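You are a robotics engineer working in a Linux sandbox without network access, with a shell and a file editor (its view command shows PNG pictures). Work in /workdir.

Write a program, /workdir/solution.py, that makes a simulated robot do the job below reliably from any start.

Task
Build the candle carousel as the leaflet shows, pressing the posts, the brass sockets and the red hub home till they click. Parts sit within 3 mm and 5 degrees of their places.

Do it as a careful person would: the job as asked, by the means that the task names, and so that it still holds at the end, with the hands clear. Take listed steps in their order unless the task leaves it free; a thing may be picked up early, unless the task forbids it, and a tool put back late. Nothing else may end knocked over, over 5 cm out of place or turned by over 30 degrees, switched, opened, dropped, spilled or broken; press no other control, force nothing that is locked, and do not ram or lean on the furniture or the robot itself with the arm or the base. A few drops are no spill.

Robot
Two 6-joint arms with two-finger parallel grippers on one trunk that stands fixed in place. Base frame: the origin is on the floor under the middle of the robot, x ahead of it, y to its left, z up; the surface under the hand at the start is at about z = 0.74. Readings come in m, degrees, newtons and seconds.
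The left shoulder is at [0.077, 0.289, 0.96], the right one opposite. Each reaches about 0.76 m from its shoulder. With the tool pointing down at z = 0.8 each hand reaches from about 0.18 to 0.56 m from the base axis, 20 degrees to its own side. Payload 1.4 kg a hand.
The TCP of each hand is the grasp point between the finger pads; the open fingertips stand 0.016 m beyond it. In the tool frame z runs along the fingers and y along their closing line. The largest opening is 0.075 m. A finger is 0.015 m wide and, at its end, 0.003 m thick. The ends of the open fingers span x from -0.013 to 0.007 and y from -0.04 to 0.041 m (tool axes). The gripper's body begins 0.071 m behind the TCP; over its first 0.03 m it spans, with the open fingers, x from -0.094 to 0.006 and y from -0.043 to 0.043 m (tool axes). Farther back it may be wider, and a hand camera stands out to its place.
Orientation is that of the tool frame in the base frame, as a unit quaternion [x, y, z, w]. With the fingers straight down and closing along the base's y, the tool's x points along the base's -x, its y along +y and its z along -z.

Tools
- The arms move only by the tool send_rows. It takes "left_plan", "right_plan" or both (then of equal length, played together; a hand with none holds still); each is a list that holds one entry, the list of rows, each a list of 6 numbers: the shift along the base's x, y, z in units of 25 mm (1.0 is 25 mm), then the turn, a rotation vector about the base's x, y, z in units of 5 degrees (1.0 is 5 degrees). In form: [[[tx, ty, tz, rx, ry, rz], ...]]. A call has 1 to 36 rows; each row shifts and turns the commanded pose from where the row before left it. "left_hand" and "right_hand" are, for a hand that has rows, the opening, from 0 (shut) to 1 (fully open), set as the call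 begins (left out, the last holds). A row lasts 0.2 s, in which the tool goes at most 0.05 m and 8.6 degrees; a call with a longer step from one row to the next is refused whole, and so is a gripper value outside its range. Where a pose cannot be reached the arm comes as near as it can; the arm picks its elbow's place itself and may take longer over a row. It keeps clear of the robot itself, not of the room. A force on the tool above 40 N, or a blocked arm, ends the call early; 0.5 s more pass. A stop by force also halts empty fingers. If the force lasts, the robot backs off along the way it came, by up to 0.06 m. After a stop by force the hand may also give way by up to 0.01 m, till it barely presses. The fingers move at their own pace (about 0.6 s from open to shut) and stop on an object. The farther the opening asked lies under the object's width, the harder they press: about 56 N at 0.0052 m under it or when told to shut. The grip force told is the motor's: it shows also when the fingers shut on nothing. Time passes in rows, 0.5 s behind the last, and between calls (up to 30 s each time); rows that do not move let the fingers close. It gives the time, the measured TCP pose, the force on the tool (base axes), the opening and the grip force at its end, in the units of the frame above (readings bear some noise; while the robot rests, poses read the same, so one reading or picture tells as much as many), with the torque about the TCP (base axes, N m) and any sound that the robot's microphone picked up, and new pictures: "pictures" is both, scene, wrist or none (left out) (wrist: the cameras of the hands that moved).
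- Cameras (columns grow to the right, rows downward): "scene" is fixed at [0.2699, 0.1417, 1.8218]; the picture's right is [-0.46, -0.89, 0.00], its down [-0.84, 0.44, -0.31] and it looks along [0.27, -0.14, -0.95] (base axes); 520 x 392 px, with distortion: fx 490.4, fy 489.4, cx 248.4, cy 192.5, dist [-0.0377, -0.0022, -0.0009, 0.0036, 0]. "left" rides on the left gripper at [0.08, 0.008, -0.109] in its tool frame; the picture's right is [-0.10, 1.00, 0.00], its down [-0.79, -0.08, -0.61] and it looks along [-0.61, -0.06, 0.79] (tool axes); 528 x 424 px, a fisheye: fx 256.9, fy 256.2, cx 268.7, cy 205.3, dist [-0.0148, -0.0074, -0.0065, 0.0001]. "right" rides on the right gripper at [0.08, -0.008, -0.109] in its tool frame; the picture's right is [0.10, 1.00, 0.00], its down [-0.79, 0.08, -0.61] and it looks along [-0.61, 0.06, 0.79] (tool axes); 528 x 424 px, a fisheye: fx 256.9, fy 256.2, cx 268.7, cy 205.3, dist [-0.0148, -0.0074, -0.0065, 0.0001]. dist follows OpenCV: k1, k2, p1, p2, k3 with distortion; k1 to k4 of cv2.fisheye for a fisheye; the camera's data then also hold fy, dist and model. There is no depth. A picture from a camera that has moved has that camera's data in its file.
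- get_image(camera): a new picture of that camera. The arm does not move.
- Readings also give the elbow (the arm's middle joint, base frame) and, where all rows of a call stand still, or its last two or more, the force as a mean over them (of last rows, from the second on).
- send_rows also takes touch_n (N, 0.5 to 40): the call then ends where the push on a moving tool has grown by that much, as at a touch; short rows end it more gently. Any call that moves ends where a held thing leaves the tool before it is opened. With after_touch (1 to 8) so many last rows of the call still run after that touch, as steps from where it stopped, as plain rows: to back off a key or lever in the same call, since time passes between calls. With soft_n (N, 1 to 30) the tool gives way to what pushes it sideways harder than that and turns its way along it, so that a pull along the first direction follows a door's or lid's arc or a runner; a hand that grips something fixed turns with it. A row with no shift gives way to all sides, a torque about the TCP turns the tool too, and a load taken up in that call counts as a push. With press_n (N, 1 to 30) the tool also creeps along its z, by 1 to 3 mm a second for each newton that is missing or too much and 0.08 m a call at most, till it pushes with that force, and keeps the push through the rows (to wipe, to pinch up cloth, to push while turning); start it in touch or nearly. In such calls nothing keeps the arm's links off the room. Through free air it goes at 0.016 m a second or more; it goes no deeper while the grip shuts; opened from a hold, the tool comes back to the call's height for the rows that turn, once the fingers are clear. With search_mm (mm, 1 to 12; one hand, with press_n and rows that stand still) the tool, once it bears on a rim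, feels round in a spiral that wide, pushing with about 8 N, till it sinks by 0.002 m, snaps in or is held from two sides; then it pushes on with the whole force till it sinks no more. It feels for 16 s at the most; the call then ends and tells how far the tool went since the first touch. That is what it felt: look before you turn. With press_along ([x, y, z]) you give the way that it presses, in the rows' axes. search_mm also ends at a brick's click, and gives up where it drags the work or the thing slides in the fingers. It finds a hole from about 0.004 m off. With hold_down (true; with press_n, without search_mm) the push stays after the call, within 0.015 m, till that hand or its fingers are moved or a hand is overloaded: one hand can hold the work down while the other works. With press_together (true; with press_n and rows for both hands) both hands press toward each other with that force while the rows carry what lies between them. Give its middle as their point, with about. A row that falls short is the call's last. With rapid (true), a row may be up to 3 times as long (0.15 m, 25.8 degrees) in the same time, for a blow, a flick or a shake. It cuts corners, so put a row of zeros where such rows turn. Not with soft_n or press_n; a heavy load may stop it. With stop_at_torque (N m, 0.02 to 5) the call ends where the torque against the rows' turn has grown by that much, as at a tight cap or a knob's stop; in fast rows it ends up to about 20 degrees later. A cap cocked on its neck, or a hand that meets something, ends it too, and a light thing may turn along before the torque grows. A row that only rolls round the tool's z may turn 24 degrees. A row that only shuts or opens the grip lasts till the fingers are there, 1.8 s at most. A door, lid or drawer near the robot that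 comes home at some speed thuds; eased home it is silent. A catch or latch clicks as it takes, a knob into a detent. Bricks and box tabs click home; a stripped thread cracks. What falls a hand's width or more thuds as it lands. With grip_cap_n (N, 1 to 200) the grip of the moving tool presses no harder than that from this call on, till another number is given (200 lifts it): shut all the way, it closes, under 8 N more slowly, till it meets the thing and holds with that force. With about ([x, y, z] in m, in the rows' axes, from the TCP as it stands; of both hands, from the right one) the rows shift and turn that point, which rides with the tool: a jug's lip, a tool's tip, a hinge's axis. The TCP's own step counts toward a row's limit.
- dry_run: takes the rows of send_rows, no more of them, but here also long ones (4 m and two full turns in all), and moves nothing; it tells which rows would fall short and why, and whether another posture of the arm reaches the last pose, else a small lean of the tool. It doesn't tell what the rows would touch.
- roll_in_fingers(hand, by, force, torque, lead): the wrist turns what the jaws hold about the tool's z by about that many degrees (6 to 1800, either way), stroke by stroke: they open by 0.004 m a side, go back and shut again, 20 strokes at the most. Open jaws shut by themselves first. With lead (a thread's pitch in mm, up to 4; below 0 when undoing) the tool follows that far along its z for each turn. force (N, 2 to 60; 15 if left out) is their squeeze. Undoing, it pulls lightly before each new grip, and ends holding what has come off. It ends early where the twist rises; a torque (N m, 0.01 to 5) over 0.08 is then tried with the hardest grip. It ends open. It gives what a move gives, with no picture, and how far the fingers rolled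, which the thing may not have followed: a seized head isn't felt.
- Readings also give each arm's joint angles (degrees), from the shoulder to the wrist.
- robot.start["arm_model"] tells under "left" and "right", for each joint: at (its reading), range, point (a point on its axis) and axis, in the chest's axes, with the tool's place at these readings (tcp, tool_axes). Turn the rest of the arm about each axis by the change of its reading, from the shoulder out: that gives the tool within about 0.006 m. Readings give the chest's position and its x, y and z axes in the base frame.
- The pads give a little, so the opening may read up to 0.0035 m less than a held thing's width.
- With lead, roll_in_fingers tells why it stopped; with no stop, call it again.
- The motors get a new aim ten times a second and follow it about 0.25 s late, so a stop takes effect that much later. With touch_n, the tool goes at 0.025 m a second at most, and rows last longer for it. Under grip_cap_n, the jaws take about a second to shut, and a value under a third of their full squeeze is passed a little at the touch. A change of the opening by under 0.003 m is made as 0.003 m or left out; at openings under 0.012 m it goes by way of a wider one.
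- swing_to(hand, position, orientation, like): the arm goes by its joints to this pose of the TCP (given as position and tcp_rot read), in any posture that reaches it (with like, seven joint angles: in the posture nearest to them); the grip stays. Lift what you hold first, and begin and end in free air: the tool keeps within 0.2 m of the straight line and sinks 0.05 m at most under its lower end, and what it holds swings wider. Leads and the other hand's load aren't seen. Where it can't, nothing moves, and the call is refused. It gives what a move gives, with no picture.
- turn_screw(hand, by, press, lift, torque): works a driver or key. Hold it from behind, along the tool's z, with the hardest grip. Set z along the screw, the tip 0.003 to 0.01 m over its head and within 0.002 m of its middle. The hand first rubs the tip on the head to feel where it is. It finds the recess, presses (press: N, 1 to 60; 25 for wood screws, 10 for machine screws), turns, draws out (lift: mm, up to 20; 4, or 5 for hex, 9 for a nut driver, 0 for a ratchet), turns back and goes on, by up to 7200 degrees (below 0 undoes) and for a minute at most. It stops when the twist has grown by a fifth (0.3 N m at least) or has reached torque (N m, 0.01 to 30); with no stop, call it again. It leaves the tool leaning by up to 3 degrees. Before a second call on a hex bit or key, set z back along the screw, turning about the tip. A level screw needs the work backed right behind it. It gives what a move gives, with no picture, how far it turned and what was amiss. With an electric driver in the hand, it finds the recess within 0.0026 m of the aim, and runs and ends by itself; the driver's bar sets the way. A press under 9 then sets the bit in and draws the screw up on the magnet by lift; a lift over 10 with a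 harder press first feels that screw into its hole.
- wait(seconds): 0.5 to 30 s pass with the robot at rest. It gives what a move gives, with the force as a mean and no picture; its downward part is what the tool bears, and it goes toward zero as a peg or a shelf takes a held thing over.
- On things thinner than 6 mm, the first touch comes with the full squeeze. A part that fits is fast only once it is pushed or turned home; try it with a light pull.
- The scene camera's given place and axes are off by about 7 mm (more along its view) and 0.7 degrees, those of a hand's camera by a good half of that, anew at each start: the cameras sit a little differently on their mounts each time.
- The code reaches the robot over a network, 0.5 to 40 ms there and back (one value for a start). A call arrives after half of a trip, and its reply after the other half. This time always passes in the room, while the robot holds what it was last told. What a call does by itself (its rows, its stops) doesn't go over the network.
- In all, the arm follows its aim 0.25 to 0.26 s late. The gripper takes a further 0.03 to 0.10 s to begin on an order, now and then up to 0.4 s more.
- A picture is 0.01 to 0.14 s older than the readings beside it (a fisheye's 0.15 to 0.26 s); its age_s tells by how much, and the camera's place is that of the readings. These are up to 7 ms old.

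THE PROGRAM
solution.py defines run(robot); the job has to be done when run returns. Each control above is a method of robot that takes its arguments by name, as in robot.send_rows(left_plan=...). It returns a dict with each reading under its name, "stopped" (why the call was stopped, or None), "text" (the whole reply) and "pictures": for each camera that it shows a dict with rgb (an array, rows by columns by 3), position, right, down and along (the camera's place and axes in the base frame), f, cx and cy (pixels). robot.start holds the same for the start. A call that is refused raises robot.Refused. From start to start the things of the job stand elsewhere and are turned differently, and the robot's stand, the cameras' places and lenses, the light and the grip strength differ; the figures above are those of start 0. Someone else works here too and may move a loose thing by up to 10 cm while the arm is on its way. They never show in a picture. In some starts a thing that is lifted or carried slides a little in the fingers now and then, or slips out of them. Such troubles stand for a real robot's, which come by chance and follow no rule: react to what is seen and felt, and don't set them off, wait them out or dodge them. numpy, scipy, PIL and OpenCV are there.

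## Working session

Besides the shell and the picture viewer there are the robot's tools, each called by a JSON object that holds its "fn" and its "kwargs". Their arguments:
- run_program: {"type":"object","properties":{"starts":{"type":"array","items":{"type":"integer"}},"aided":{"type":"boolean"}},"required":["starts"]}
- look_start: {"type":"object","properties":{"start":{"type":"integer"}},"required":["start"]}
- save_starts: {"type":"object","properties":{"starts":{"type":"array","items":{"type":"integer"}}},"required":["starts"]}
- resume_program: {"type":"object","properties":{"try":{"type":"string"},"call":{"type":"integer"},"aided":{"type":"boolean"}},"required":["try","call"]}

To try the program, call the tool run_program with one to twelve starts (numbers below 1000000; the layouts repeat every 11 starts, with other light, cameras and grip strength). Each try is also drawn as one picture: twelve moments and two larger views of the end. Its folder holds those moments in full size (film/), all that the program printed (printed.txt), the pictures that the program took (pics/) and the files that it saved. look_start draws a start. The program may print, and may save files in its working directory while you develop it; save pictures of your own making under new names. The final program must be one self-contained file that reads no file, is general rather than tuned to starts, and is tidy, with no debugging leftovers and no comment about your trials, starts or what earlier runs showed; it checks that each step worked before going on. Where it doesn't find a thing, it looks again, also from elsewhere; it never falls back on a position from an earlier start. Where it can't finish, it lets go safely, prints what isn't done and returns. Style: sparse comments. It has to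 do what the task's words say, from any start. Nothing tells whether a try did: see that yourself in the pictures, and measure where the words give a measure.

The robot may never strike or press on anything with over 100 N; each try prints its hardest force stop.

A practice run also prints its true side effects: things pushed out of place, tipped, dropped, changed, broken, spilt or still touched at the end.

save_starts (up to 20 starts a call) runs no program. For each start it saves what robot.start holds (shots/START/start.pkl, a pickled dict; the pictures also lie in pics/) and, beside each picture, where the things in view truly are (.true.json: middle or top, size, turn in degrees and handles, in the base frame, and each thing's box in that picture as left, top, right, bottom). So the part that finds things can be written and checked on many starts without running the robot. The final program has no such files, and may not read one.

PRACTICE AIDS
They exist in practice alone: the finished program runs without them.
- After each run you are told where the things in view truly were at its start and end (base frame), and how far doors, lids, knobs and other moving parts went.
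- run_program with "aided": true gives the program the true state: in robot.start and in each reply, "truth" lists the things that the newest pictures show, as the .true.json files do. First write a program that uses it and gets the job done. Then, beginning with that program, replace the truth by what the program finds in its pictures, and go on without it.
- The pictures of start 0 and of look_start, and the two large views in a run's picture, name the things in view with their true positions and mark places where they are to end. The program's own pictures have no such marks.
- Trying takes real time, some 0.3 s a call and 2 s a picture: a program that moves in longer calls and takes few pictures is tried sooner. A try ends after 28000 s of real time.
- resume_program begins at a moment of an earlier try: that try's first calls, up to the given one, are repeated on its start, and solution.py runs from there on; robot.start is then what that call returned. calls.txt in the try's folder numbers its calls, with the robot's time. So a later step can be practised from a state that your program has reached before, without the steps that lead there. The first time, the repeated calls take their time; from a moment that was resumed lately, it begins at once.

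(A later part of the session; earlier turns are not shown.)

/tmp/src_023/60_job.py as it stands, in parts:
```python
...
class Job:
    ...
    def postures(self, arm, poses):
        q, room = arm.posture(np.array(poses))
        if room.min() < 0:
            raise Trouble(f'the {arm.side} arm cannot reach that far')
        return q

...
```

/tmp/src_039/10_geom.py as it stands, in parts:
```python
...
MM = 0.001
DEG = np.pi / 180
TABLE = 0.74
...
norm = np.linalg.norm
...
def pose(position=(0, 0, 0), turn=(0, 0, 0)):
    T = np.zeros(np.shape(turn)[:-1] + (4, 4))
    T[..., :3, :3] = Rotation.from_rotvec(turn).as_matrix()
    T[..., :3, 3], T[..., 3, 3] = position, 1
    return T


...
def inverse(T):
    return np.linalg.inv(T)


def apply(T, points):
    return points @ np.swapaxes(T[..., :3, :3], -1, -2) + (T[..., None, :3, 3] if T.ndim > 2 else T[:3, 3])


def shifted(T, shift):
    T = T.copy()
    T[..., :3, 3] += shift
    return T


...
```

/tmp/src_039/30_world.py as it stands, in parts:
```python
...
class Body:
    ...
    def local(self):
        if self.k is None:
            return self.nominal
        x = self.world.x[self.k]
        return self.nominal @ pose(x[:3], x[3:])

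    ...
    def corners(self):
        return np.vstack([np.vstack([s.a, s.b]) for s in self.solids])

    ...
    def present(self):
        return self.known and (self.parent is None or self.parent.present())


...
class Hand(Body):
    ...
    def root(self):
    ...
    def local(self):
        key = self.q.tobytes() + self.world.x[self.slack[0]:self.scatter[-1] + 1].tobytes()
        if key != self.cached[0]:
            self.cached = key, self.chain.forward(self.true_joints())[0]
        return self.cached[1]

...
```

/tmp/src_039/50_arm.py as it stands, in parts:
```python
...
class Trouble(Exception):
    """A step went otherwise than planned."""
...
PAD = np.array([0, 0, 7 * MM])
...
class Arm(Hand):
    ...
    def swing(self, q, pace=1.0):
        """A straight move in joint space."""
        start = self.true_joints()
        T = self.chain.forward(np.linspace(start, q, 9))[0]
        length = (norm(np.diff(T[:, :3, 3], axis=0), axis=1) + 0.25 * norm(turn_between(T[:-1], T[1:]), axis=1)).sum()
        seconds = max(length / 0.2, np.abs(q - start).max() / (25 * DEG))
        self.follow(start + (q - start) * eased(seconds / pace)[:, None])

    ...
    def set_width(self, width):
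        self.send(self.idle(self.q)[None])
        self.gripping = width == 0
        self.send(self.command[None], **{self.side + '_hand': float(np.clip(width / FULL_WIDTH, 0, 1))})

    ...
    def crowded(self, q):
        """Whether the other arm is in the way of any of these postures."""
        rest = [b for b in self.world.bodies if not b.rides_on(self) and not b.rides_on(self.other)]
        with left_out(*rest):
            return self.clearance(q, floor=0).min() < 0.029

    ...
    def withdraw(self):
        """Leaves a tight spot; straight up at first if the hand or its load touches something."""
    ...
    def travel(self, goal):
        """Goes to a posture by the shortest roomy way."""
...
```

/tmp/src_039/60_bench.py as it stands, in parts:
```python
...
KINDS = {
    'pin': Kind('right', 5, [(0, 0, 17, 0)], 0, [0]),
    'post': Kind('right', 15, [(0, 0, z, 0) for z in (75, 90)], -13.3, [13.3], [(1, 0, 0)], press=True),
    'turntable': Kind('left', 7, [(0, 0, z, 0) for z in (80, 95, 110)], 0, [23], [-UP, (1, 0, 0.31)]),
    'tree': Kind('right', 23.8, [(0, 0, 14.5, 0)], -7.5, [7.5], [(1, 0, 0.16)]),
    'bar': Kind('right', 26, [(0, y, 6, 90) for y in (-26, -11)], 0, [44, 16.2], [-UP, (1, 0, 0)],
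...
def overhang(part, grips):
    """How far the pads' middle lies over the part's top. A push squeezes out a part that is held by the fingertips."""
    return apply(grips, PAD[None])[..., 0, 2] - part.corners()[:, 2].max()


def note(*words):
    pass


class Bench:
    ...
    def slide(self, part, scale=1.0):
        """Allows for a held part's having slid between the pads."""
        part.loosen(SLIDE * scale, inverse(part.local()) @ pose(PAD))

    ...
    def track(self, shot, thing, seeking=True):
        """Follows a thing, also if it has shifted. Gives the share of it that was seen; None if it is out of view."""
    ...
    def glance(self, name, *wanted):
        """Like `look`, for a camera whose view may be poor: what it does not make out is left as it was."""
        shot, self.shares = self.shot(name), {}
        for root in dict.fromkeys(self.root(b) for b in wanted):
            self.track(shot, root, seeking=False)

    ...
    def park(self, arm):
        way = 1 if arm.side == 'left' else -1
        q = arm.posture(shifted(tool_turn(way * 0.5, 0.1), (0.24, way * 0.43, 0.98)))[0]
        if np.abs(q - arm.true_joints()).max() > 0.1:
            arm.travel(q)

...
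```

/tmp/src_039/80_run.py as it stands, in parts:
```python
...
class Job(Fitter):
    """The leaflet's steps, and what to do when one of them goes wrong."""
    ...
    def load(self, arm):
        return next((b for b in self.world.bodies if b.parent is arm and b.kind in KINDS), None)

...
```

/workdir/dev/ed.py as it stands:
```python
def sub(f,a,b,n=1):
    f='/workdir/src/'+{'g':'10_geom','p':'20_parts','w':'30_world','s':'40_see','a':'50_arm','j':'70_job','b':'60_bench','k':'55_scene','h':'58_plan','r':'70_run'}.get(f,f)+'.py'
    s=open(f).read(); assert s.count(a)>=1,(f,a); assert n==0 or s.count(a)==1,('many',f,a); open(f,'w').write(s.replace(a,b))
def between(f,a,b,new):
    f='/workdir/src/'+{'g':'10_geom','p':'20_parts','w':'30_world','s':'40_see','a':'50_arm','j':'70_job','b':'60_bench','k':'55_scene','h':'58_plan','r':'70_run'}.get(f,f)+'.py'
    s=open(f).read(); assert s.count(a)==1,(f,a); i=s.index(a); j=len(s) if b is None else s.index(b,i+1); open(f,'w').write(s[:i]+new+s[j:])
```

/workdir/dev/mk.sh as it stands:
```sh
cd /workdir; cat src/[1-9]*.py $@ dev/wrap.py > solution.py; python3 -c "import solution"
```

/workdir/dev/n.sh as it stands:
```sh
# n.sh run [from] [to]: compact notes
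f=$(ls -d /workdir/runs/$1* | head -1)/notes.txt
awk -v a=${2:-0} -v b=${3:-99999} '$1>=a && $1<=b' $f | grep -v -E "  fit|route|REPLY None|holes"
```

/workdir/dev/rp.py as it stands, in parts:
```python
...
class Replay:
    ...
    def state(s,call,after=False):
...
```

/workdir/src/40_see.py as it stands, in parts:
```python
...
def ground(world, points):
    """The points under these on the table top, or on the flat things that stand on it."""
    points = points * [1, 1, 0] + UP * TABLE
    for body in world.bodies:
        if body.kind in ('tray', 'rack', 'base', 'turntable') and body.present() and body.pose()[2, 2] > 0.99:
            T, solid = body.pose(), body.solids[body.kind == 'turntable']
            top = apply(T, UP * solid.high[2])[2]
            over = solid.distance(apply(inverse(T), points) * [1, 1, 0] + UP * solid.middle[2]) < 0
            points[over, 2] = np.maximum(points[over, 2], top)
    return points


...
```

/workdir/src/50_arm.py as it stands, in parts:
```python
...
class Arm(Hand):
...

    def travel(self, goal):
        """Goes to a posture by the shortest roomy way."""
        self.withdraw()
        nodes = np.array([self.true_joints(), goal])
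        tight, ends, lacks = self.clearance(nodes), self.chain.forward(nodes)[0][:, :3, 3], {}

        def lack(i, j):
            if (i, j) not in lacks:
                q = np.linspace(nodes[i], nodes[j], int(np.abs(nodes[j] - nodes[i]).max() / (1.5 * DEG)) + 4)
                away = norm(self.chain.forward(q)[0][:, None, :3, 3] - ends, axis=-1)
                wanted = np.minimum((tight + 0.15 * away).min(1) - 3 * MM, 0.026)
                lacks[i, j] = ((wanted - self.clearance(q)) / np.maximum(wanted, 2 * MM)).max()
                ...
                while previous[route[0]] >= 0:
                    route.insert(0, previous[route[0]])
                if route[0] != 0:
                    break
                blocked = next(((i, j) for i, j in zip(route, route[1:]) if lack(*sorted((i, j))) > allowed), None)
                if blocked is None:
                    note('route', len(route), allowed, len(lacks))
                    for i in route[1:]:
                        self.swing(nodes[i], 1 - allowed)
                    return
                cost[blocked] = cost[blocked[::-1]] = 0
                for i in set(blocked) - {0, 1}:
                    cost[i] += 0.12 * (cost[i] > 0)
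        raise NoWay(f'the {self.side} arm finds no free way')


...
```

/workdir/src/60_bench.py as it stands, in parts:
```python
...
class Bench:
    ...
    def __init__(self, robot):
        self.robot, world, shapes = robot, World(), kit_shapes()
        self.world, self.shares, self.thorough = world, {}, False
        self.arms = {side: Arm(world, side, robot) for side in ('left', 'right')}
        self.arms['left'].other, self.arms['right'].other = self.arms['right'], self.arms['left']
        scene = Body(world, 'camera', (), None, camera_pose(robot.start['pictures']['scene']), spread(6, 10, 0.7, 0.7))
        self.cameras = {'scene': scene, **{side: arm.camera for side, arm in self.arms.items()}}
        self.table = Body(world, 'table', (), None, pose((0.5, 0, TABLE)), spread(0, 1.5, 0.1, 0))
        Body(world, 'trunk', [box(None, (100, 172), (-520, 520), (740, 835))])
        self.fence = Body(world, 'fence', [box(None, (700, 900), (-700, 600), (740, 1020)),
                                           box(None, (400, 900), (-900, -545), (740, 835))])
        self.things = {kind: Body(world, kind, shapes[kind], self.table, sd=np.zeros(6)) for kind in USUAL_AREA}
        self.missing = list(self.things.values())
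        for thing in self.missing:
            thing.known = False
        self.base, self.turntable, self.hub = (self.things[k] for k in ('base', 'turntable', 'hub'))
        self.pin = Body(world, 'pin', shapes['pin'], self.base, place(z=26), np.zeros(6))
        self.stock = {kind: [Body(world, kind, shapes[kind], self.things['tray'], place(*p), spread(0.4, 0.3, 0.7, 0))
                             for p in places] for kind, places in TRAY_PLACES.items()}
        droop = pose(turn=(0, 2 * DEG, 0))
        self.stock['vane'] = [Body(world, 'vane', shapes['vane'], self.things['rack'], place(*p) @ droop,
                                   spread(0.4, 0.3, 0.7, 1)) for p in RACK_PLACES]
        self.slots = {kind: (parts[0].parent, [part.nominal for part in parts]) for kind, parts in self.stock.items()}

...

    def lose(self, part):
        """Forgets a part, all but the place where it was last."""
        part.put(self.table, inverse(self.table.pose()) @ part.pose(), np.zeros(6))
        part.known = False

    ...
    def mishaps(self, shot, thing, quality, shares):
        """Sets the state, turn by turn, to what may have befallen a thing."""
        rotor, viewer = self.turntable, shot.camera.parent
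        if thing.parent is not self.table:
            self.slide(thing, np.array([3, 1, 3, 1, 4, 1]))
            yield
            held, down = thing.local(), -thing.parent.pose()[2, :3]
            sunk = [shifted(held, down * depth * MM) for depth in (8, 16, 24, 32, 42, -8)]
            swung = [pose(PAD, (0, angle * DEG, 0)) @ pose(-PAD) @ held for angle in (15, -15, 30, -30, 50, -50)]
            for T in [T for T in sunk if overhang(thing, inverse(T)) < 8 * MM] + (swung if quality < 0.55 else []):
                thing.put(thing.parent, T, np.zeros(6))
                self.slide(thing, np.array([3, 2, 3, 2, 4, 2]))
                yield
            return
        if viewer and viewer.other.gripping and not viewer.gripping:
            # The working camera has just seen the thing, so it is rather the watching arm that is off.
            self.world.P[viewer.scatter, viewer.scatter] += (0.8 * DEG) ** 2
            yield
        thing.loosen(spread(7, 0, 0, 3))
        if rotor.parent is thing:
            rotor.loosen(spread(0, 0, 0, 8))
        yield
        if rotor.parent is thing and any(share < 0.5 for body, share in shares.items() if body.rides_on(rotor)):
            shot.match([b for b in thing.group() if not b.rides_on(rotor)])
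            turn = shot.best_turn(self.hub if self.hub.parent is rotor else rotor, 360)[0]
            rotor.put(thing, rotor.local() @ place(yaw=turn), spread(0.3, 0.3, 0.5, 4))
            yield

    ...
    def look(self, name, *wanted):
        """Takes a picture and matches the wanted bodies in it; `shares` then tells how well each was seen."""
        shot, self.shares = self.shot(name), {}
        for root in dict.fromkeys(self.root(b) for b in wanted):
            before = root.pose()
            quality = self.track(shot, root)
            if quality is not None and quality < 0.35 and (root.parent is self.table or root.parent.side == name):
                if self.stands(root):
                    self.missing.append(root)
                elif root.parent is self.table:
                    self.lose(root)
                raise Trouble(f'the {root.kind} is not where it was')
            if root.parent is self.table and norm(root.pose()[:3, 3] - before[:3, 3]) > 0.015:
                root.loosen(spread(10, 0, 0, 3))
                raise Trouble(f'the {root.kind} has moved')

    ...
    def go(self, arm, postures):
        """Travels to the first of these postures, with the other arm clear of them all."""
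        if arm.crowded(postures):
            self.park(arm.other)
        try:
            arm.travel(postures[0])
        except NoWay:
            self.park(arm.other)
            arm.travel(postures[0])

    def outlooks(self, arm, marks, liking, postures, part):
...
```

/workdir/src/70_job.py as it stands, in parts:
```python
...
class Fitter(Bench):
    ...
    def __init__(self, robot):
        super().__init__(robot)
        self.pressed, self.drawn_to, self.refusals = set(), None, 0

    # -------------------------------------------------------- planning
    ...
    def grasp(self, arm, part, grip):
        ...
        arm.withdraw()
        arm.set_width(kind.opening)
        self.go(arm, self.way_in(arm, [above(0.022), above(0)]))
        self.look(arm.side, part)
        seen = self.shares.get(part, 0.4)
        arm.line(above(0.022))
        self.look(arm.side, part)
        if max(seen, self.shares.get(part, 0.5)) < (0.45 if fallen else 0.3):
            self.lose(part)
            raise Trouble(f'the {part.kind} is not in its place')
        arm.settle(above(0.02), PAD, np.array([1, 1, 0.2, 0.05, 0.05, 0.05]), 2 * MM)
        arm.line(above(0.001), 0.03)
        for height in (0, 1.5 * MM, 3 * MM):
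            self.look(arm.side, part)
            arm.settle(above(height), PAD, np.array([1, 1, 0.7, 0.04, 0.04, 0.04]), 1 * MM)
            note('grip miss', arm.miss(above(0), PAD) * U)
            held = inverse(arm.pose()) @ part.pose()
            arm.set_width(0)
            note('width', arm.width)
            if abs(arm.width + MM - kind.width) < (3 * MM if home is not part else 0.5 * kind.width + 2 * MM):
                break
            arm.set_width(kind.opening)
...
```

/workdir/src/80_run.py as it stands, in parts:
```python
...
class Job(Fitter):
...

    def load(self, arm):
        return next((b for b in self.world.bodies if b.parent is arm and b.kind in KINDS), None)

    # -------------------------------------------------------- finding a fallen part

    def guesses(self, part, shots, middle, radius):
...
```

```bash
cd /workdir; cat src/20_parts.py; sed -n 1,140p src/30_world.py
```

```text
# ---------------------------------------------------------------- the kit, in mm

BASE_TOP = 22
POST_HOLES = [(0, 78, BASE_TOP, 0), (0, -78, BASE_TOP, 0)]
SOCKET_HOLES = [polar(90, a, BASE_TOP + 0.4) for a in (0, 125, -125)]
TREE_HOLES = [polar(37.1, a, 10.4) for a in (0, 120, 240)]
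VANE_HOLES = [polar(19, a, 24) for a in range(0, 360, 60)]
TRAY_PLACES = {'post': [(26, y, 20) for y in (50, 100)], 'candle': [(26, y, 6.4) for y in (0, -50, -100)],
               'tree': [(-26, y, 20) for y in (125, 75, 25)], 'socket': [(-26, y, 20) for y in (-25, -75, -125)]}
RACK_PLACES = [(0, 45 * (i - 2.5), 26.2) for i in range(6)]


def vane_solids():
    c, s = np.cos(35 * DEG), np.sin(35 * DEG)
    blade = [(x, side * w * c - t * s, 6 + side * w * s + t * c)
             for x, w in ((36, 9), (87, 21.7), (96.5, 18.7), (101.5, 8)) for side in (-1, 1) for t in (-1.4, 1.4)]
    return [box('wood', (-4.2, 42.2), (-5, 5), (0, 12)), Block('wood', blade), box('wood', (-4, 4), (-4, 4), (-17, 0))]


def kit_shapes():
    """Each part's origin lies on its axis, where it comes to rest on the part beneath it."""
    return {
        'base': [disc('wood', 112, BASE_TOP, 0.5), Lathe('brass', [(8.8, BASE_TOP), (8.8, 25.8)]),
                 *[Hole(h, 5.25) for h in POST_HOLES], *[Hole(h, 4.1) for h in SOCKET_HOLES]],
        'pin': [Lathe(None, [(2.5, 0), (2.5, 20), (0.8, 24)])],
        'tray': [box('wood', (-46, 46), (-145, 145), (0, 20), 4.5, 0.6)],
        'rack': [box('wood', (-48.5, 9.5), (-135, 135), (0, 26), 4.5, 0.8)],
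        'post': [Lathe('wood', [(3.6, -13.3), (4.85, -11.8), (4.85, 0)]),
                 Lathe('wood', [(9.3, 0), (9.3, 12), (7.3, 15.2), (9.5, 22), (7.45, 30.3), (7.45, 121), (8.2, 122.6),
                                (8.2, 130.8)]),
                 Lathe('wood', [(3.85, 130.8), (3.85, 143.3), (2, 147)])],
        'turntable': [Lathe('rim', [(51.5, 0), (52, 0.5), (52, 6)]), Lathe('white', [(52, 10), (52, 10.4)]),
                      Lathe('wood', [(9.8, 10.4), (9.8, 30.2), (6.9, 34.2)]),
                      Lathe('wood', [(3.5, 34.2), (3.5, 166.5), (1.4, 169.6)]), *[Hole(h, 4.4) for h in TREE_HOLES]],
        'tree': [Lathe('wood', [(2.9, -7.5), (4, -6.3), (4, 0), (6.35, 0), (6.35, 6.3)]),
                 Lathe('green', [(11.7, 6.3), (11.7, 15.1), (7.5, 20.9), (9.2, 22.7), (9.2, 30), (5.5, 36),
                                 (6.8, 37.7), (6.8, 42.1), (0.3, 54.5)])],
        'bar': [box('red', (-13, 13), (-94.5, 94.5), (0, 12), 6, 1), Hole((0, 0, 12, 0), 5),
                *[Hole((0, y, 12, 0), 4.4) for y in (-78, 78)]],
        'socket': [Lathe('brass', [(2.8, -10.6), (3.75, -9.3), (3.75, 0)]),
                   Lathe('brass', [(13.5, 0), (13.5, 3.8), (10.25, 3.8), (10.25, 19.3)]), Hole((0, 0, 19.3, 0), 7.5)],
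        'candle': [Lathe('red', [(6.9, 0), (6.9, 61.1), (2, 68.4)]), Lathe(None, [(0.7, 68), (0.7, 71)])],
        'hub': [disc('red', 29, 24, 0.8), *[Hole(h, 4.4, 4) for h in VANE_HOLES]],
        'vane': vane_solids(),
    }


# Slices of a finger: z, x of its far edge, y of its inner and outer face.
FINGER = [(16, -8, 0, 3), (-3, -20, 0, 6.5), (-25, -37, 1, 12), (-42, -54, 2, 17), (-62, -94, 3, 24), (-71, -94, 3, 24)]


def finger_solids(side):
    return [Block(None, [(x, side * y, z) for z, far, *ys in FINGER[i:j] for x in (far, 7) for y in ys])
            for i, j in ((0, 2), (1, 4), (3, 6))]


def hand_solids(camera):
    x, y, z = camera / MM
    return [box(None, (-94, 6), (-43, 43), (-101, -71)), Lathe(None, [(32, -190), (32, -101)], (-44, 0)),
            Block(None, [(x + a, y + b, z + c) for a, c in ((-11, -8), (11, 8), (25, -10), (3, -26))
                         for b in (-13, 13)]),
            Block(None, [(a, b + y * (a > 0), c + d) for a, c in ((-14, -135), (x + 8, z - 10))
                         for b in (-8, 8) for d in (-8, 8)])]


# ---------------------------------------------------------------- what is known

class World:
    """The filter's state: small corrections to nominal poses and joint readings."""

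    def __init__(self):
        self.x, self.P = np.zeros(0), np.zeros((0, 0))
        self.bodies, self.focus = [], np.zeros(3)

    def add(self, sd):
        first = len(self.x)
        self.x = np.r_[self.x, np.zeros(len(sd))]
        self.P = np.pad(self.P, (0, len(sd)))
        k = np.arange(first, len(self.x))
        self.P[k, k] = np.square(sd)
        return k

    def save(self):
        return self.x.copy(), self.P.copy(), [(b, b.parent, b.nominal, b.known) for b in self.bodies]

    def restore(self, saved):
        self.x, self.P = saved[0].copy(), saved[1].copy()
        for body, *state in saved[2]:
            body.parent, body.nominal, body.known = state


class Body:
    """A rigid thing, posed relative to its parent."""

    def __init__(self, world, kind, solids=(), parent=None, nominal=np.eye(4), sd=None):
        self.world, self.kind, self.solids, self.parent, self.nominal = world, kind, solids, parent, nominal
        self.k = None if sd is None else world.add(sd)
        self.known = True
        world.bodies.append(self)

    def local(self):
        if self.k is None:
            return self.nominal
        x = self.world.x[self.k]
        return self.nominal @ pose(x[:3], x[3:])

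    def pose(self):
        return self.local() if self.parent is None else self.parent.pose() @ self.local()

    def jacobian(self):
        """The twist, about the base origin, for a change of the state."""
        J = np.zeros((6, len(self.world.x))) if self.parent is None else self.parent.jacobian()
        if self.k is not None:
            J[:, self.k] += adjoint(self.pose())
        return J

    def put(self, parent, nominal, sd, about=None):
        """Starts afresh at this pose."""
        self.parent, self.nominal, self.known = parent, nominal, True
        self.world.x[self.k] = 0
        self.world.P[self.k] = self.world.P[:, self.k] = 0
        self.loosen(sd, about)

    def loosen(self, sd, about=None):
        """Adds doubt, given in base axes or in the frame `about` on the body."""
        T = self.pose()
        A = adjoint(inverse(T) @ pose(T[:3, 3]) if about is None else about) * sd
        self.world.P[np.ix_(self.k, self.k)] += A @ A.T

    def corners(self):
        return np.vstack([np.vstack([s.a, s.b]) for s in self.solids])

    def rides_on(self, other):
        return self is other or self.parent is not None and self.parent.rides_on(other)

    def group(self):
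        return [b for b in self.world.bodies if b.rides_on(self) and b.solids]

    def present(self):
        return self.known and (self.parent is None or self.parent.present())


class Chain:
    """An arm's kinematics; every method also takes a stack of postures."""
    JOINTS = [0, 1, 3, 4, 5, 6]

    def __init__(self, model, chest, root=lambda: np.eye(4)):
        self.root = root
        self.at = np.array(model['at'])[self.JOINTS] * DEG
        self.low, self.high = np.array(model['range'])[self.JOINTS].T * DEG
        self.points = np.array(model['point'])[self.JOINTS] + chest
        self.axes = unit(np.array(model['axis'])[self.JOINTS])
        turn = Rotation.from_matrix(np.transpose(model['tool_axes'])).as_rotvec()
        self.tool = pose(np.array(model['tcp']) + chest, turn)
        self.twists = np.zeros((6, 4, 4))
        self.twists[:, :3, :3] = np.cross(np.eye(3), self.axes[:, None])
        self.twists[:, :3, 3] = np.cross(self.points, self.axes)

    def forward(self, q):
        """The tool's pose, and a point on and the direction of each joint's axis."""
        angle = (q - self.at)[..., None, None]
        T = np.eye(4) + np.sin(angle) * self.twists + (1 - np.cos(angle)) * (self.twists @ self.twists)
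        T[..., 0, :, :] = self.root() @ T[..., 0, :, :]
        for j in range(1, 6):
            T[..., j, :, :] = T[..., j - 1, :, :] @ T[..., j, :, :]
        R = T[..., :3, :3]
        points = (R @ self.points[..., None])[..., 0] + T[..., :3, 3]
        return T[..., 5, :, :] @ self.tool, points, (R @ self.axes[..., None])[..., 0]

    def jacobian(self, q, point=None):
        T, points, axes = self.forward(q)
        point = T[..., None, :3, 3] if point is None else point
        return np.swapaxes(np.concatenate([np.cross(axes, point - points), axes], -1), -1, -2)

    def solve(self, target, q, rounds=25):
        q = np.array(np.broadcast_to(q, target.shape[:-2] + (6,)))
        for _ in range(rounds):
            T, J = self.forward(q)[0], self.jacobian(q)
            error = np.concatenate([target[..., :3, 3] - T[..., :3, 3], turn_between(T, target)], -1)
            if np.abs(error).max() < 1e-6:
                break
            Jt = np.swapaxes(J, -1, -2)
            step = np.linalg.solve(Jt @ J + 1e-5 * np.eye(6), Jt @ error[..., None])[..., 0]
            q = np.clip(q + step / np.maximum(np.abs(step).max(-1, keepdims=True) / 0.4, 1), self.low, self.high)
        return q, np.abs(error).max(-1) < 1e-4

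    def weight(self, q):
        """A rough gravity torque at each joint."""
        T, points, axes = self.forward(q)
        hand = T[..., :3, 3] + T[..., :3, :3] @ [-0.04, 0, -0.1]
        middles = np.concatenate([(points[..., 1:5, :] + points[..., 2:, :]) / 2, hand[..., None, :]], -2)
        carried = np.triu(np.ones((6, 6)))[:, 1:] * [1.4, 1.0, 0.45, 0.35, 0.8]
        moment = carried @ middles - carried.sum(1)[:, None] * points
        return (axes * np.cross(moment, -9.81 * UP)).sum(-1)


class Hand(Body):
    """Where an arm's hand truly is: the joint readings plus offsets, sag and backlash.

    `model` is the arm as the robot reckons it. `chain` is the true one, whose root is such that the two nearly agree
    in the home posture."""
    SAG = np.array([0, 0.04, 0.045, 0.35, 0.62, 0]) * DEG
    LASH = np.array([0.155, 0, 0, 0.065, 0.12, 0.073]) * DEG
    SCATTER = np.array([0.14, 0.07, 0.06, 0.09, 0.13, 0.12]) * DEG
    MEMORY = np.array([0.3, 3, 3, 3, 1.5, 1.5]) * DEG
```

```bash
cd /workdir; cat dev/rp.py; cat dev/res.py; sh dev/n.sh 044_start209 195 330 2>/dev/null | grep -v guess | cut -c1-170 | head -90
```

```text
from lib import *
class Replay:
    def __init__(s,run):
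        run=sorted(glob.glob(f'/workdir/runs/{run}*'))[0].split('/')[-1]
        s.run=run; s.L=load(run); s.S=pickle.load(open(f'/workdir/runs/{run}/state.pkl','rb')); s.snap=pickle.load(open(f'/workdir/runs/{run}/snap.pkl','rb'))
        fs=[f for f in sorted(glob.glob(f'/workdir/runs/{run}/pics/*.png'),key=lambda f:int(f.split('/')[-1].split('_')[0])) if not f.split('/')[-1].startswith('000')]
        s.files={}
        fs=fs[::-1]
        for i,(n,k,r) in list(enumerate(s.L))[:0:-1]:
            for c in r.get('pictures',{}):
                f=next((f for f in fs if f.endswith(c+'.png')),None)
                if f: fs.remove(f); s.files[i]=(c,f)
        class R: start=s.L[0][2]
        s.job=Job(R)
    def rgb(s,call): return np.array(Image.open(s.files[call][1]).convert('RGB'))
    def state(s,call,after=False):
        st=[t for t in s.S if t[0]<=call][-1] if after else next(t for t in s.S if t[0]>=call)
        n,cam,bodies,x,P,B,H,bal=st[:8]; W=s.job.world; W.focus=st[8] if len(st)>8 else np.zeros(3)
        if after: H=next(t for t in s.S if t[0]>=call)[6]
        W.x=(st[9] if after and len(st)>9 else x).copy(); W.P=None if P is None else P.astype(float)
        if len(B)==len(W.bodies)-1:
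            B=[(None if p is None else p+(p>=10),nom,kn) for p,nom,kn in B]; B.insert(10,(None,np.eye(4),True)); bodies=[i+(i>=10) for i in bodies]
        for b,(p,nom,kn) in zip(W.bodies,B): b.parent=None if p is None else W.bodies[p]; b.nominal=nom; b.known=kn
        for h,(q,play,w) in zip([b for b in W.bodies if b.kind=='hand'],H): h.q,h.play,h.width=q,play,w; h.fingers[0].nominal=pose((0,-w/2,0)); h.fingers[1].nominal=pose((0,w/2,0))
        return [W.bodies[i] for i in bodies]
    def shot(s,call):
        c,f=s.files[call]; p=dict(s.L[call][2]['pictures'][c],rgb=s.rgb(call)); cam=s.job.cameras[c]
        st=next((t for t in s.S if s.job.world.bodies[t[1]] is cam),None)
        if st: cam.balance=st[7]
        return Shot(cam,p)
    def fitted(s,call,scale=1,last=True):
        im=cv2.resize(s.rgb(call),None,fx=scale,fy=scale,interpolation=cv2.INTER_CUBIC)
        for n,cam,label,uv,wt,plain in s.snap:
            if n==call:
                for u,a,pl in zip(uv,wt,plain):
                    cv2.circle(im,tuple(int(v) for v in np.round((u+0.5)*scale-0.5)),1 if scale>2 else 0,(0,255,255) if a>0.5 else (0,0,255) if pl else (255,0,255),-1)
        return im
# res.py RUN step [stop]: builds solution.py that resumes at the start of a step
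import sys,glob,pickle,base64,os
d=sorted(glob.glob(f'/workdir/runs/{sys.argv[1]}*'))[0]; ck=pickle.load(open(d+'/ck.pkl','rb')); start=pickle.load(open(d+'/log.pkl','rb'))[0][2]
c=next(c for c in ck.values() if c['done']==int(sys.argv[2]))
extra=f"\nRESUME = {base64.b64encode(pickle.dumps((start,c)))!r}\n"
if len(sys.argv)>3: extra+=f"_steps = Job.steps\nJob.steps = lambda s: _steps(s)[:{sys.argv[3]}]\n"
open('/tmp/res.py','w').write(extra); os.system('sh /workdir/dev/mk.sh /tmp/res.py'); print(d.split('/')[-1],'call',c['n'])
208 grip miss [-0.35 -0.48 0.20 -0.07 -0.23 -0.16]
210 width 0.006
212 in hand [-0.06 0.02 1.19 -0.05 -0.03 -0.51] 0.82
212 aim [20.6] -0.584
212 outlook right 2.45 44
212 withdraw [39.6 15.3 42.4]
219 find base [0.46 -0.07 0.74] 0.12 [0.047 0.0224 0.74]
219 find base [0.46 -0.07 0.74] 0.126 [0.0568 0.0228 0.728]
219 find base [0.46 -0.07 0.74] 0.151 [0.0983 0.0113 0.768]
219 find base [0.46 -0.07 0.74] 0.146 [0.0798 0.0122 0.855]
219 find base [0.46 -0.07 0.74] 0.0524 [0.0375 0.0188 0.11]
219 find base [0.46 -0.07 0.74] 0.143 [0.0513 0.0201 0.774]
219 find base [0.46 -0.07 0.74] 0.0827 [0.0891 0.0296 0.132]
219 find base [0.46 -0.07 0.74] 0.151 [0.186 0.0108 0.493]
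219 find base [0.46 -0.07 0.74] 0.0431 [0.0596 0.0359 0.0319]
219 find base [0.46 -0.07 0.74] 0.159 [0.207 0.0355 0.375]
219 find base [0.46 -0.07 0.74] 0.0585 [0.072 0.098 0.0223]
219 find base [0.46 -0.07 0.74] 0.1 [0.057 0.0571 0.3]
219 find base [0.46 -0.07 0.74] 0.1 [0.2 0.0793 0.0135]
219 TROUBLE the base is not where it was insert look look
222 find base [0.38 -0.10 0.86] 0.676 [0.727 0.433]
222 find base [0.36 -0.11 0.86] 0.675 [0.728 0.414]
222 find base [0.46 -0.07 0.74] 0.229 [0.203]
222 find base [0.38 -0.10 0.86] 0.667 [0.736]
222 find base [0.36 -0.11 0.86] 0.672 [0.736 0.265]
222 find base [0.46 -0.07 0.74] 0.239 [0.207]
222 find base [0.38 -0.10 0.86] 0.705 [0.804 0.238]
223 find base [0.39 -0.10 0.74] 0.348 [0.6 0.125 0.214]
223 find base [0.39 -0.10 0.74] 0.352 [0.566 0.189 0.214]
223 find base [0.39 -0.10 0.74] 0.347 [0.573 0.0633 0.272]
223 find base [0.39 -0.10 0.74] 0.199 [0.553 0.0667 0.0407]
223 find base [0.39 -0.10 0.74] 0.426 [0.616 0.216 0.322]
223 find base [0.39 -0.10 0.74] 0.173 [0.548 0.0384 0.0418]
223 find base [0.39 -0.10 0.74] 0.836 [0.808 0.863 0.861]
224 withdraw [35.7 35.0 -0.0]
225 aim [20.8] -0.584
225 outlook right 2.55 36
230 shifted base 0.225 0.878
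230 TROUBLE the base has moved insert look look
236 withdraw [-10.5 48.9 -0.0]
237 withdraw [-5.2 -24.9 15.9]
238 aim [20.8] -0.584
238 outlook right 2.79 10
240 TROUBLE the turntable is not where it was insert look look
245 withdraw [-4.6 19.5 -0.0]
246 withdraw [-2.2 -9.7 -0.0]
247 aim [20.8] -0.584
247 outlook right 2.72 3
249 TROUBLE the turntable is not where it was insert look look
254 withdraw [2.2 9.8 -0.0]
255 withdraw [-2.5 -3.1 -0.0]
256 aim [20.8] -0.584
256 outlook right 2.71 5
258 TROUBLE the turntable is not where it was insert look look
263 aim [20.8] -0.584
263 outlook right 2.7 6
265 find base [0.38 -0.07 0.74] 0.327 [0.0248 0.494]
265 find base [0.38 -0.07 0.74] 0.311 [0.0415 0.478]
265 find base [0.38 -0.07 0.74] 0.339 [0.0276 0.492]
265 find base [0.38 -0.07 0.74] 0.378 [0.0954 0.479]
265 find base [0.38 -0.07 0.74] 0.333 [0.0602 0.46]
265 find base [0.38 -0.07 0.74] 0.105 [0.0593 0.167]
265 find base [0.38 -0.07 0.74] 0.049 [0.119 0.00679]
265 find base [0.38 -0.07 0.74] 0.055 [0.0663]
265 find base [0.38 -0.07 0.74] 0.0581 [0.139 0.00595]
265 find base [0.38 -0.07 0.74] 0.0554 [0.0292]
265 find base [0.38 -0.07 0.74] 0.071 [0.116 0.00161]
265 find base [0.38 -0.07 0.74] 0.103 [0.0457]
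265 find base [0.38 -0.07 0.74] 0.146 [0.0122 0.482 0.0171]
265 TROUBLE the base is not where it was insert look look
268 find base [0.38 -0.07 0.74] 0.17 [0.198]
268 find base [0.38 -0.07 0.74] 0.167 [0.184]
268 find base [0.38 -0.07 0.74] 0.156 [0.181]
268 find base [0.38 -0.07 0.74] 0.219 [0.219]
268 find base [0.38 -0.07 0.74] 0.184 [0.236 0.0022]
268 find base [0.38 -0.07 0.74] 0.201 [0.201]
268 find base [0.38 -0.07 0.74] 0.15 [0.192 0.000192]
268 find base [0.38 -0.07 0.74] 0.293 [0.293]
268 find base [0.38 -0.07 0.74] 0.122 [0.159 8.6e-05]
268 find base [0.38 -0.07 0.74] 0.299 [0.299]
268 find base [0.38 -0.07 0.74] 0.134 [0.173 4.28e-05]
268 find base [0.38 -0.07 0.74] 0.176 [0.166]
268 find base [0.38 -0.07 0.74] 0.17 [0.195 0.019]
269 find base [0.38 -0.07 0.74] 0.34 [0.055 0.529]
269 find base [0.38 -0.07 0.74] 0.312 [0.0371 0.483]
269 find base [0.38 -0.07 0.74] 0.315 [0.00815 0.487]
269 find base [0.38 -0.07 0.74] 0.318 [0.0298 0.458]
269 find base [0.38 -0.07 0.74] 0.0306 [0.0785 3.88e-05]
269 find base [0.38 -0.07 0.74] 0.417 [0.0893 0.491]
269 find base [0.38 -0.07 0.74] 0.0378 [0.0993 8.14e-05]
```

```bash
cd /workdir/dev; cat > /tmp/e1.py <<'EOF'
from ed import *
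sub('s', """        if body.kind in ('tray', 'rack', 'base', 'turntable') and body.present() and body.pose()[2, 2] > 0.99:
            T, solid = body.pose(), body.solids[body.kind == 'turntable']
""", """        T = body.pose() if body.kind in ('tray', 'rack', 'base', 'turntable') and body.present() else None
        if T is not None and T[2, 2] > 0.99 and T[2, 3] < TABLE + 0.04:
            solid = body.solids[body.kind == 'turntable']
""")
sub('a', '''    def travel(self, goal):
        """Goes to a posture by the shortest roomy way."""
        self.withdraw()
''', '''    def travel(self, goal, check=lambda: None):
        """Goes to a posture by the shortest roomy way, with a check after each stretch of it."""
        self.withdraw()
        check()
''')
sub('a', """                        self.swing(nodes[i], 1 - allowed)
""", """                        self.swing(nodes[i], 1 - allowed)
                        check()
""")
sub('b', "        self.world, self.shares, self.thorough = world, {}, False\n", "        self.world, self.shares, self.thorough, self.refusals = world, {}, False, 0\n")
sub('j', "        self.pressed, self.drawn_to, self.refusals = set(), None, 0\n", "        self.pressed, self.drawn_to = set(), None\n")
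sub('80_run', '''    def load(self, arm):
        return next((b for b in self.world.bodies if b.parent is arm and b.kind in KINDS), None)

''', '')
sub('b', '''    def lose(self, part):
''', '''    def load(self, arm):
        return next((b for b in self.world.bodies if b.parent is arm and b.kind in KINDS), None)

    def lose(self, part):
''')
sub('b', """            sunk = [shifted(held, down * depth * MM) for depth in (8, 16, 24, 32, 42, -8)]
            swung = [pose(PAD, (0, angle * DEG, 0)) @ pose(-PAD) @ held for angle in (15, -15, 30, -30, 50, -50)]
            for T in [T for T in sunk if overhang(thing, inverse(T)) < 8 * MM] + (swung if quality < 0.55 else []):
""", """            sunk = [shifted(held, down * depth * MM) for depth in (8, 16, 24, 32, 42, 52, 62, 72, 82, -8)]
            sunk = [T for T in sunk if overhang(thing, inverse(T)) < 8 * MM]
            swung = [pose(PAD, (0, angle * DEG, 0)) @ pose(-PAD) @ T for T in [held] + sunk * (thing.parent is viewer)
                     for angle in (15, -15, 30, -30, 45, -45, 60, -60)]
            for T in sunk + (swung if quality < 0.55 else []):
""")
sub('b', """                    self.lose(root)
                raise Trouble(f'the {root.kind} is not where it was')
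""", """                    self.lose(root)
                else:
                    self.refusals += 1
                raise Trouble(f'the {root.kind} is not where it was')
""")
sub('b', '''        """Travels to the first of these postures, with the other arm clear of them all."""
        if arm.crowded(postures):
            self.park(arm.other)
        try:
            arm.travel(postures[0])
        except NoWay:
            self.park(arm.other)
            arm.travel(postures[0])
''', '''        """Travels to the first of these postures, with the other arm clear of them all and an eye on the load."""
        part = self.load(arm)
        held = part and apply(part.local(), part.corners())

        def check():
            if part:
                self.slide(part, 0.5)
                self.glance(arm.side, part)
                note('carried', norm(apply(part.local(), part.corners()) - held, axis=1).max() * 1000, self.shares.get(part))
                if norm(apply(part.local(), part.corners()) - held, axis=1).max() > 0.014:
                    raise Trouble(f'the {part.kind} has slid in the fingers')

        if arm.crowded(postures):
            self.park(arm.other)
        try:
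            arm.travel(postures[0], check)
        except NoWay:
            self.park(arm.other)
            arm.travel(postures[0], check)
''')
sub('80_run', """                self.lose(part)
            if arm.gripping and not self.load(arm):
                arm.set_width(arm.width + 0.016)
""", """                self.lose(part)
            if self.load(arm):
                self.glance(arm.side, part)
            elif arm.gripping:
                arm.set_width(arm.width + 0.016)
""")
EOF
PYTHONPATH=.:$PYTHONPATH python3 /tmp/e1.py && sh mk.sh; cat > /tmp/t66.py <<'EOF'
from rp import *
import time
R=Replay('044_start209')
job=R.job
for call in sorted(c for c,(n,f) in R.files.items() if 210<c<330 and n=='left'):
    R.state(call)
    if job.world.P is None: continue
    part=job.turntable; arm=job.arms['left']
    if part.parent is not arm: continue
    shot=R.shot(call); b=inverse(part.local()); t=time.time()
    q=job.track(shot,part,False); a=inverse(part.local())
    print(call,q,np.round(apply(b,PAD)*1000),np.round(apply(a,PAD)*1000),np.round(np.degrees(np.arccos(-a[2,2]))),'%.1fs'%(time.time()-t))
EOF
OMP_NUM_THREADS=1 PYTHONPATH=.:$PYTHONPATH python3 /tmp/t66.py
```

```text
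212 0.8204213721007265 [ 0. -0. 95.] [ 0. -0. 94.] 36.0 0.1s
219 0.6754062895160794 [ 0. -0. 94.] [ -0.  -0. 157.] 34.0 10.1s
223 0.7198639431956906 [ 0. -0. 94.] [  1.  -2. 153.] 34.0 0.8s
230 0.865373322469445 [ 0. -0. 94.] [  2.  -3. 138.] 96.0 7.0s
234 0.8383881145365735 [ 0. -0. 94.] [  1.  -1. 139.] 99.0 7.1s
240 0.772381368289642 [ 0. -0. 94.] [  0.   1. 135.] 94.0 6.2s
244 0.8392952905563306 [ 0. -0. 94.] [  2.  -2. 139.] 97.0 6.5s
249 0.8637496847841638 [ 0. -0. 94.] [  2.  -3. 140.] 98.0 6.5s
253 0.8571441441682245 [ 0. -0. 94.] [  2.  -4. 139.] 97.0 7.3s
258 0.8689772663457084 [ 0. -0. 94.] [  2.  -4. 140.] 97.0 9.4s
262 0.8653089777513364 [ 0. -0. 94.] [  2.  -4. 138.] 96.0 9.1s
265 0.8731720726839273 [ 0. -0. 94.] [  2.  -5. 143.] 99.0 6.1s
269 0.8703102381350974 [ 0. -0. 94.] [  1.  -4. 147.] 104.0 5.9s
273 0.8360039139330504 [ 0. -0. 94.] [ -3.   6. 155.] 97.0 5.7s
277 0.8807623543309799 [ 0. -0. 94.] [ -3.   6. 156.] 97.0 5.8s
283 0.8893017996684656 [ 0. -0. 94.] [ -2.   5. 144.] 112.0 5.2s
287 0.8778988097744304 [ 0. -0. 94.] [ -2.   5. 144.] 112.0 5.3s
292 0.8836196735116357 [ 0. -0. 94.] [ -2.   4. 142.] 110.0 5.4s
296 0.8852213591762468 [ 0. -0. 94.] [ -2.   4. 143.] 110.0 5.2s
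301 0.867563291741971 [ 0. -0. 94.] [ -1.   3. 150.] 107.0 5.9s
```

```bash
cd /workdir/dev; cat > /tmp/cfg.py <<'EOF'
DROPS = {2: (0.3, 3.5)}
_steps = Job.steps
Job.steps = lambda s: _steps(s)[:4]
EOF
sh mk.sh /tmp/cfg.py
```

```text
(no output)
```

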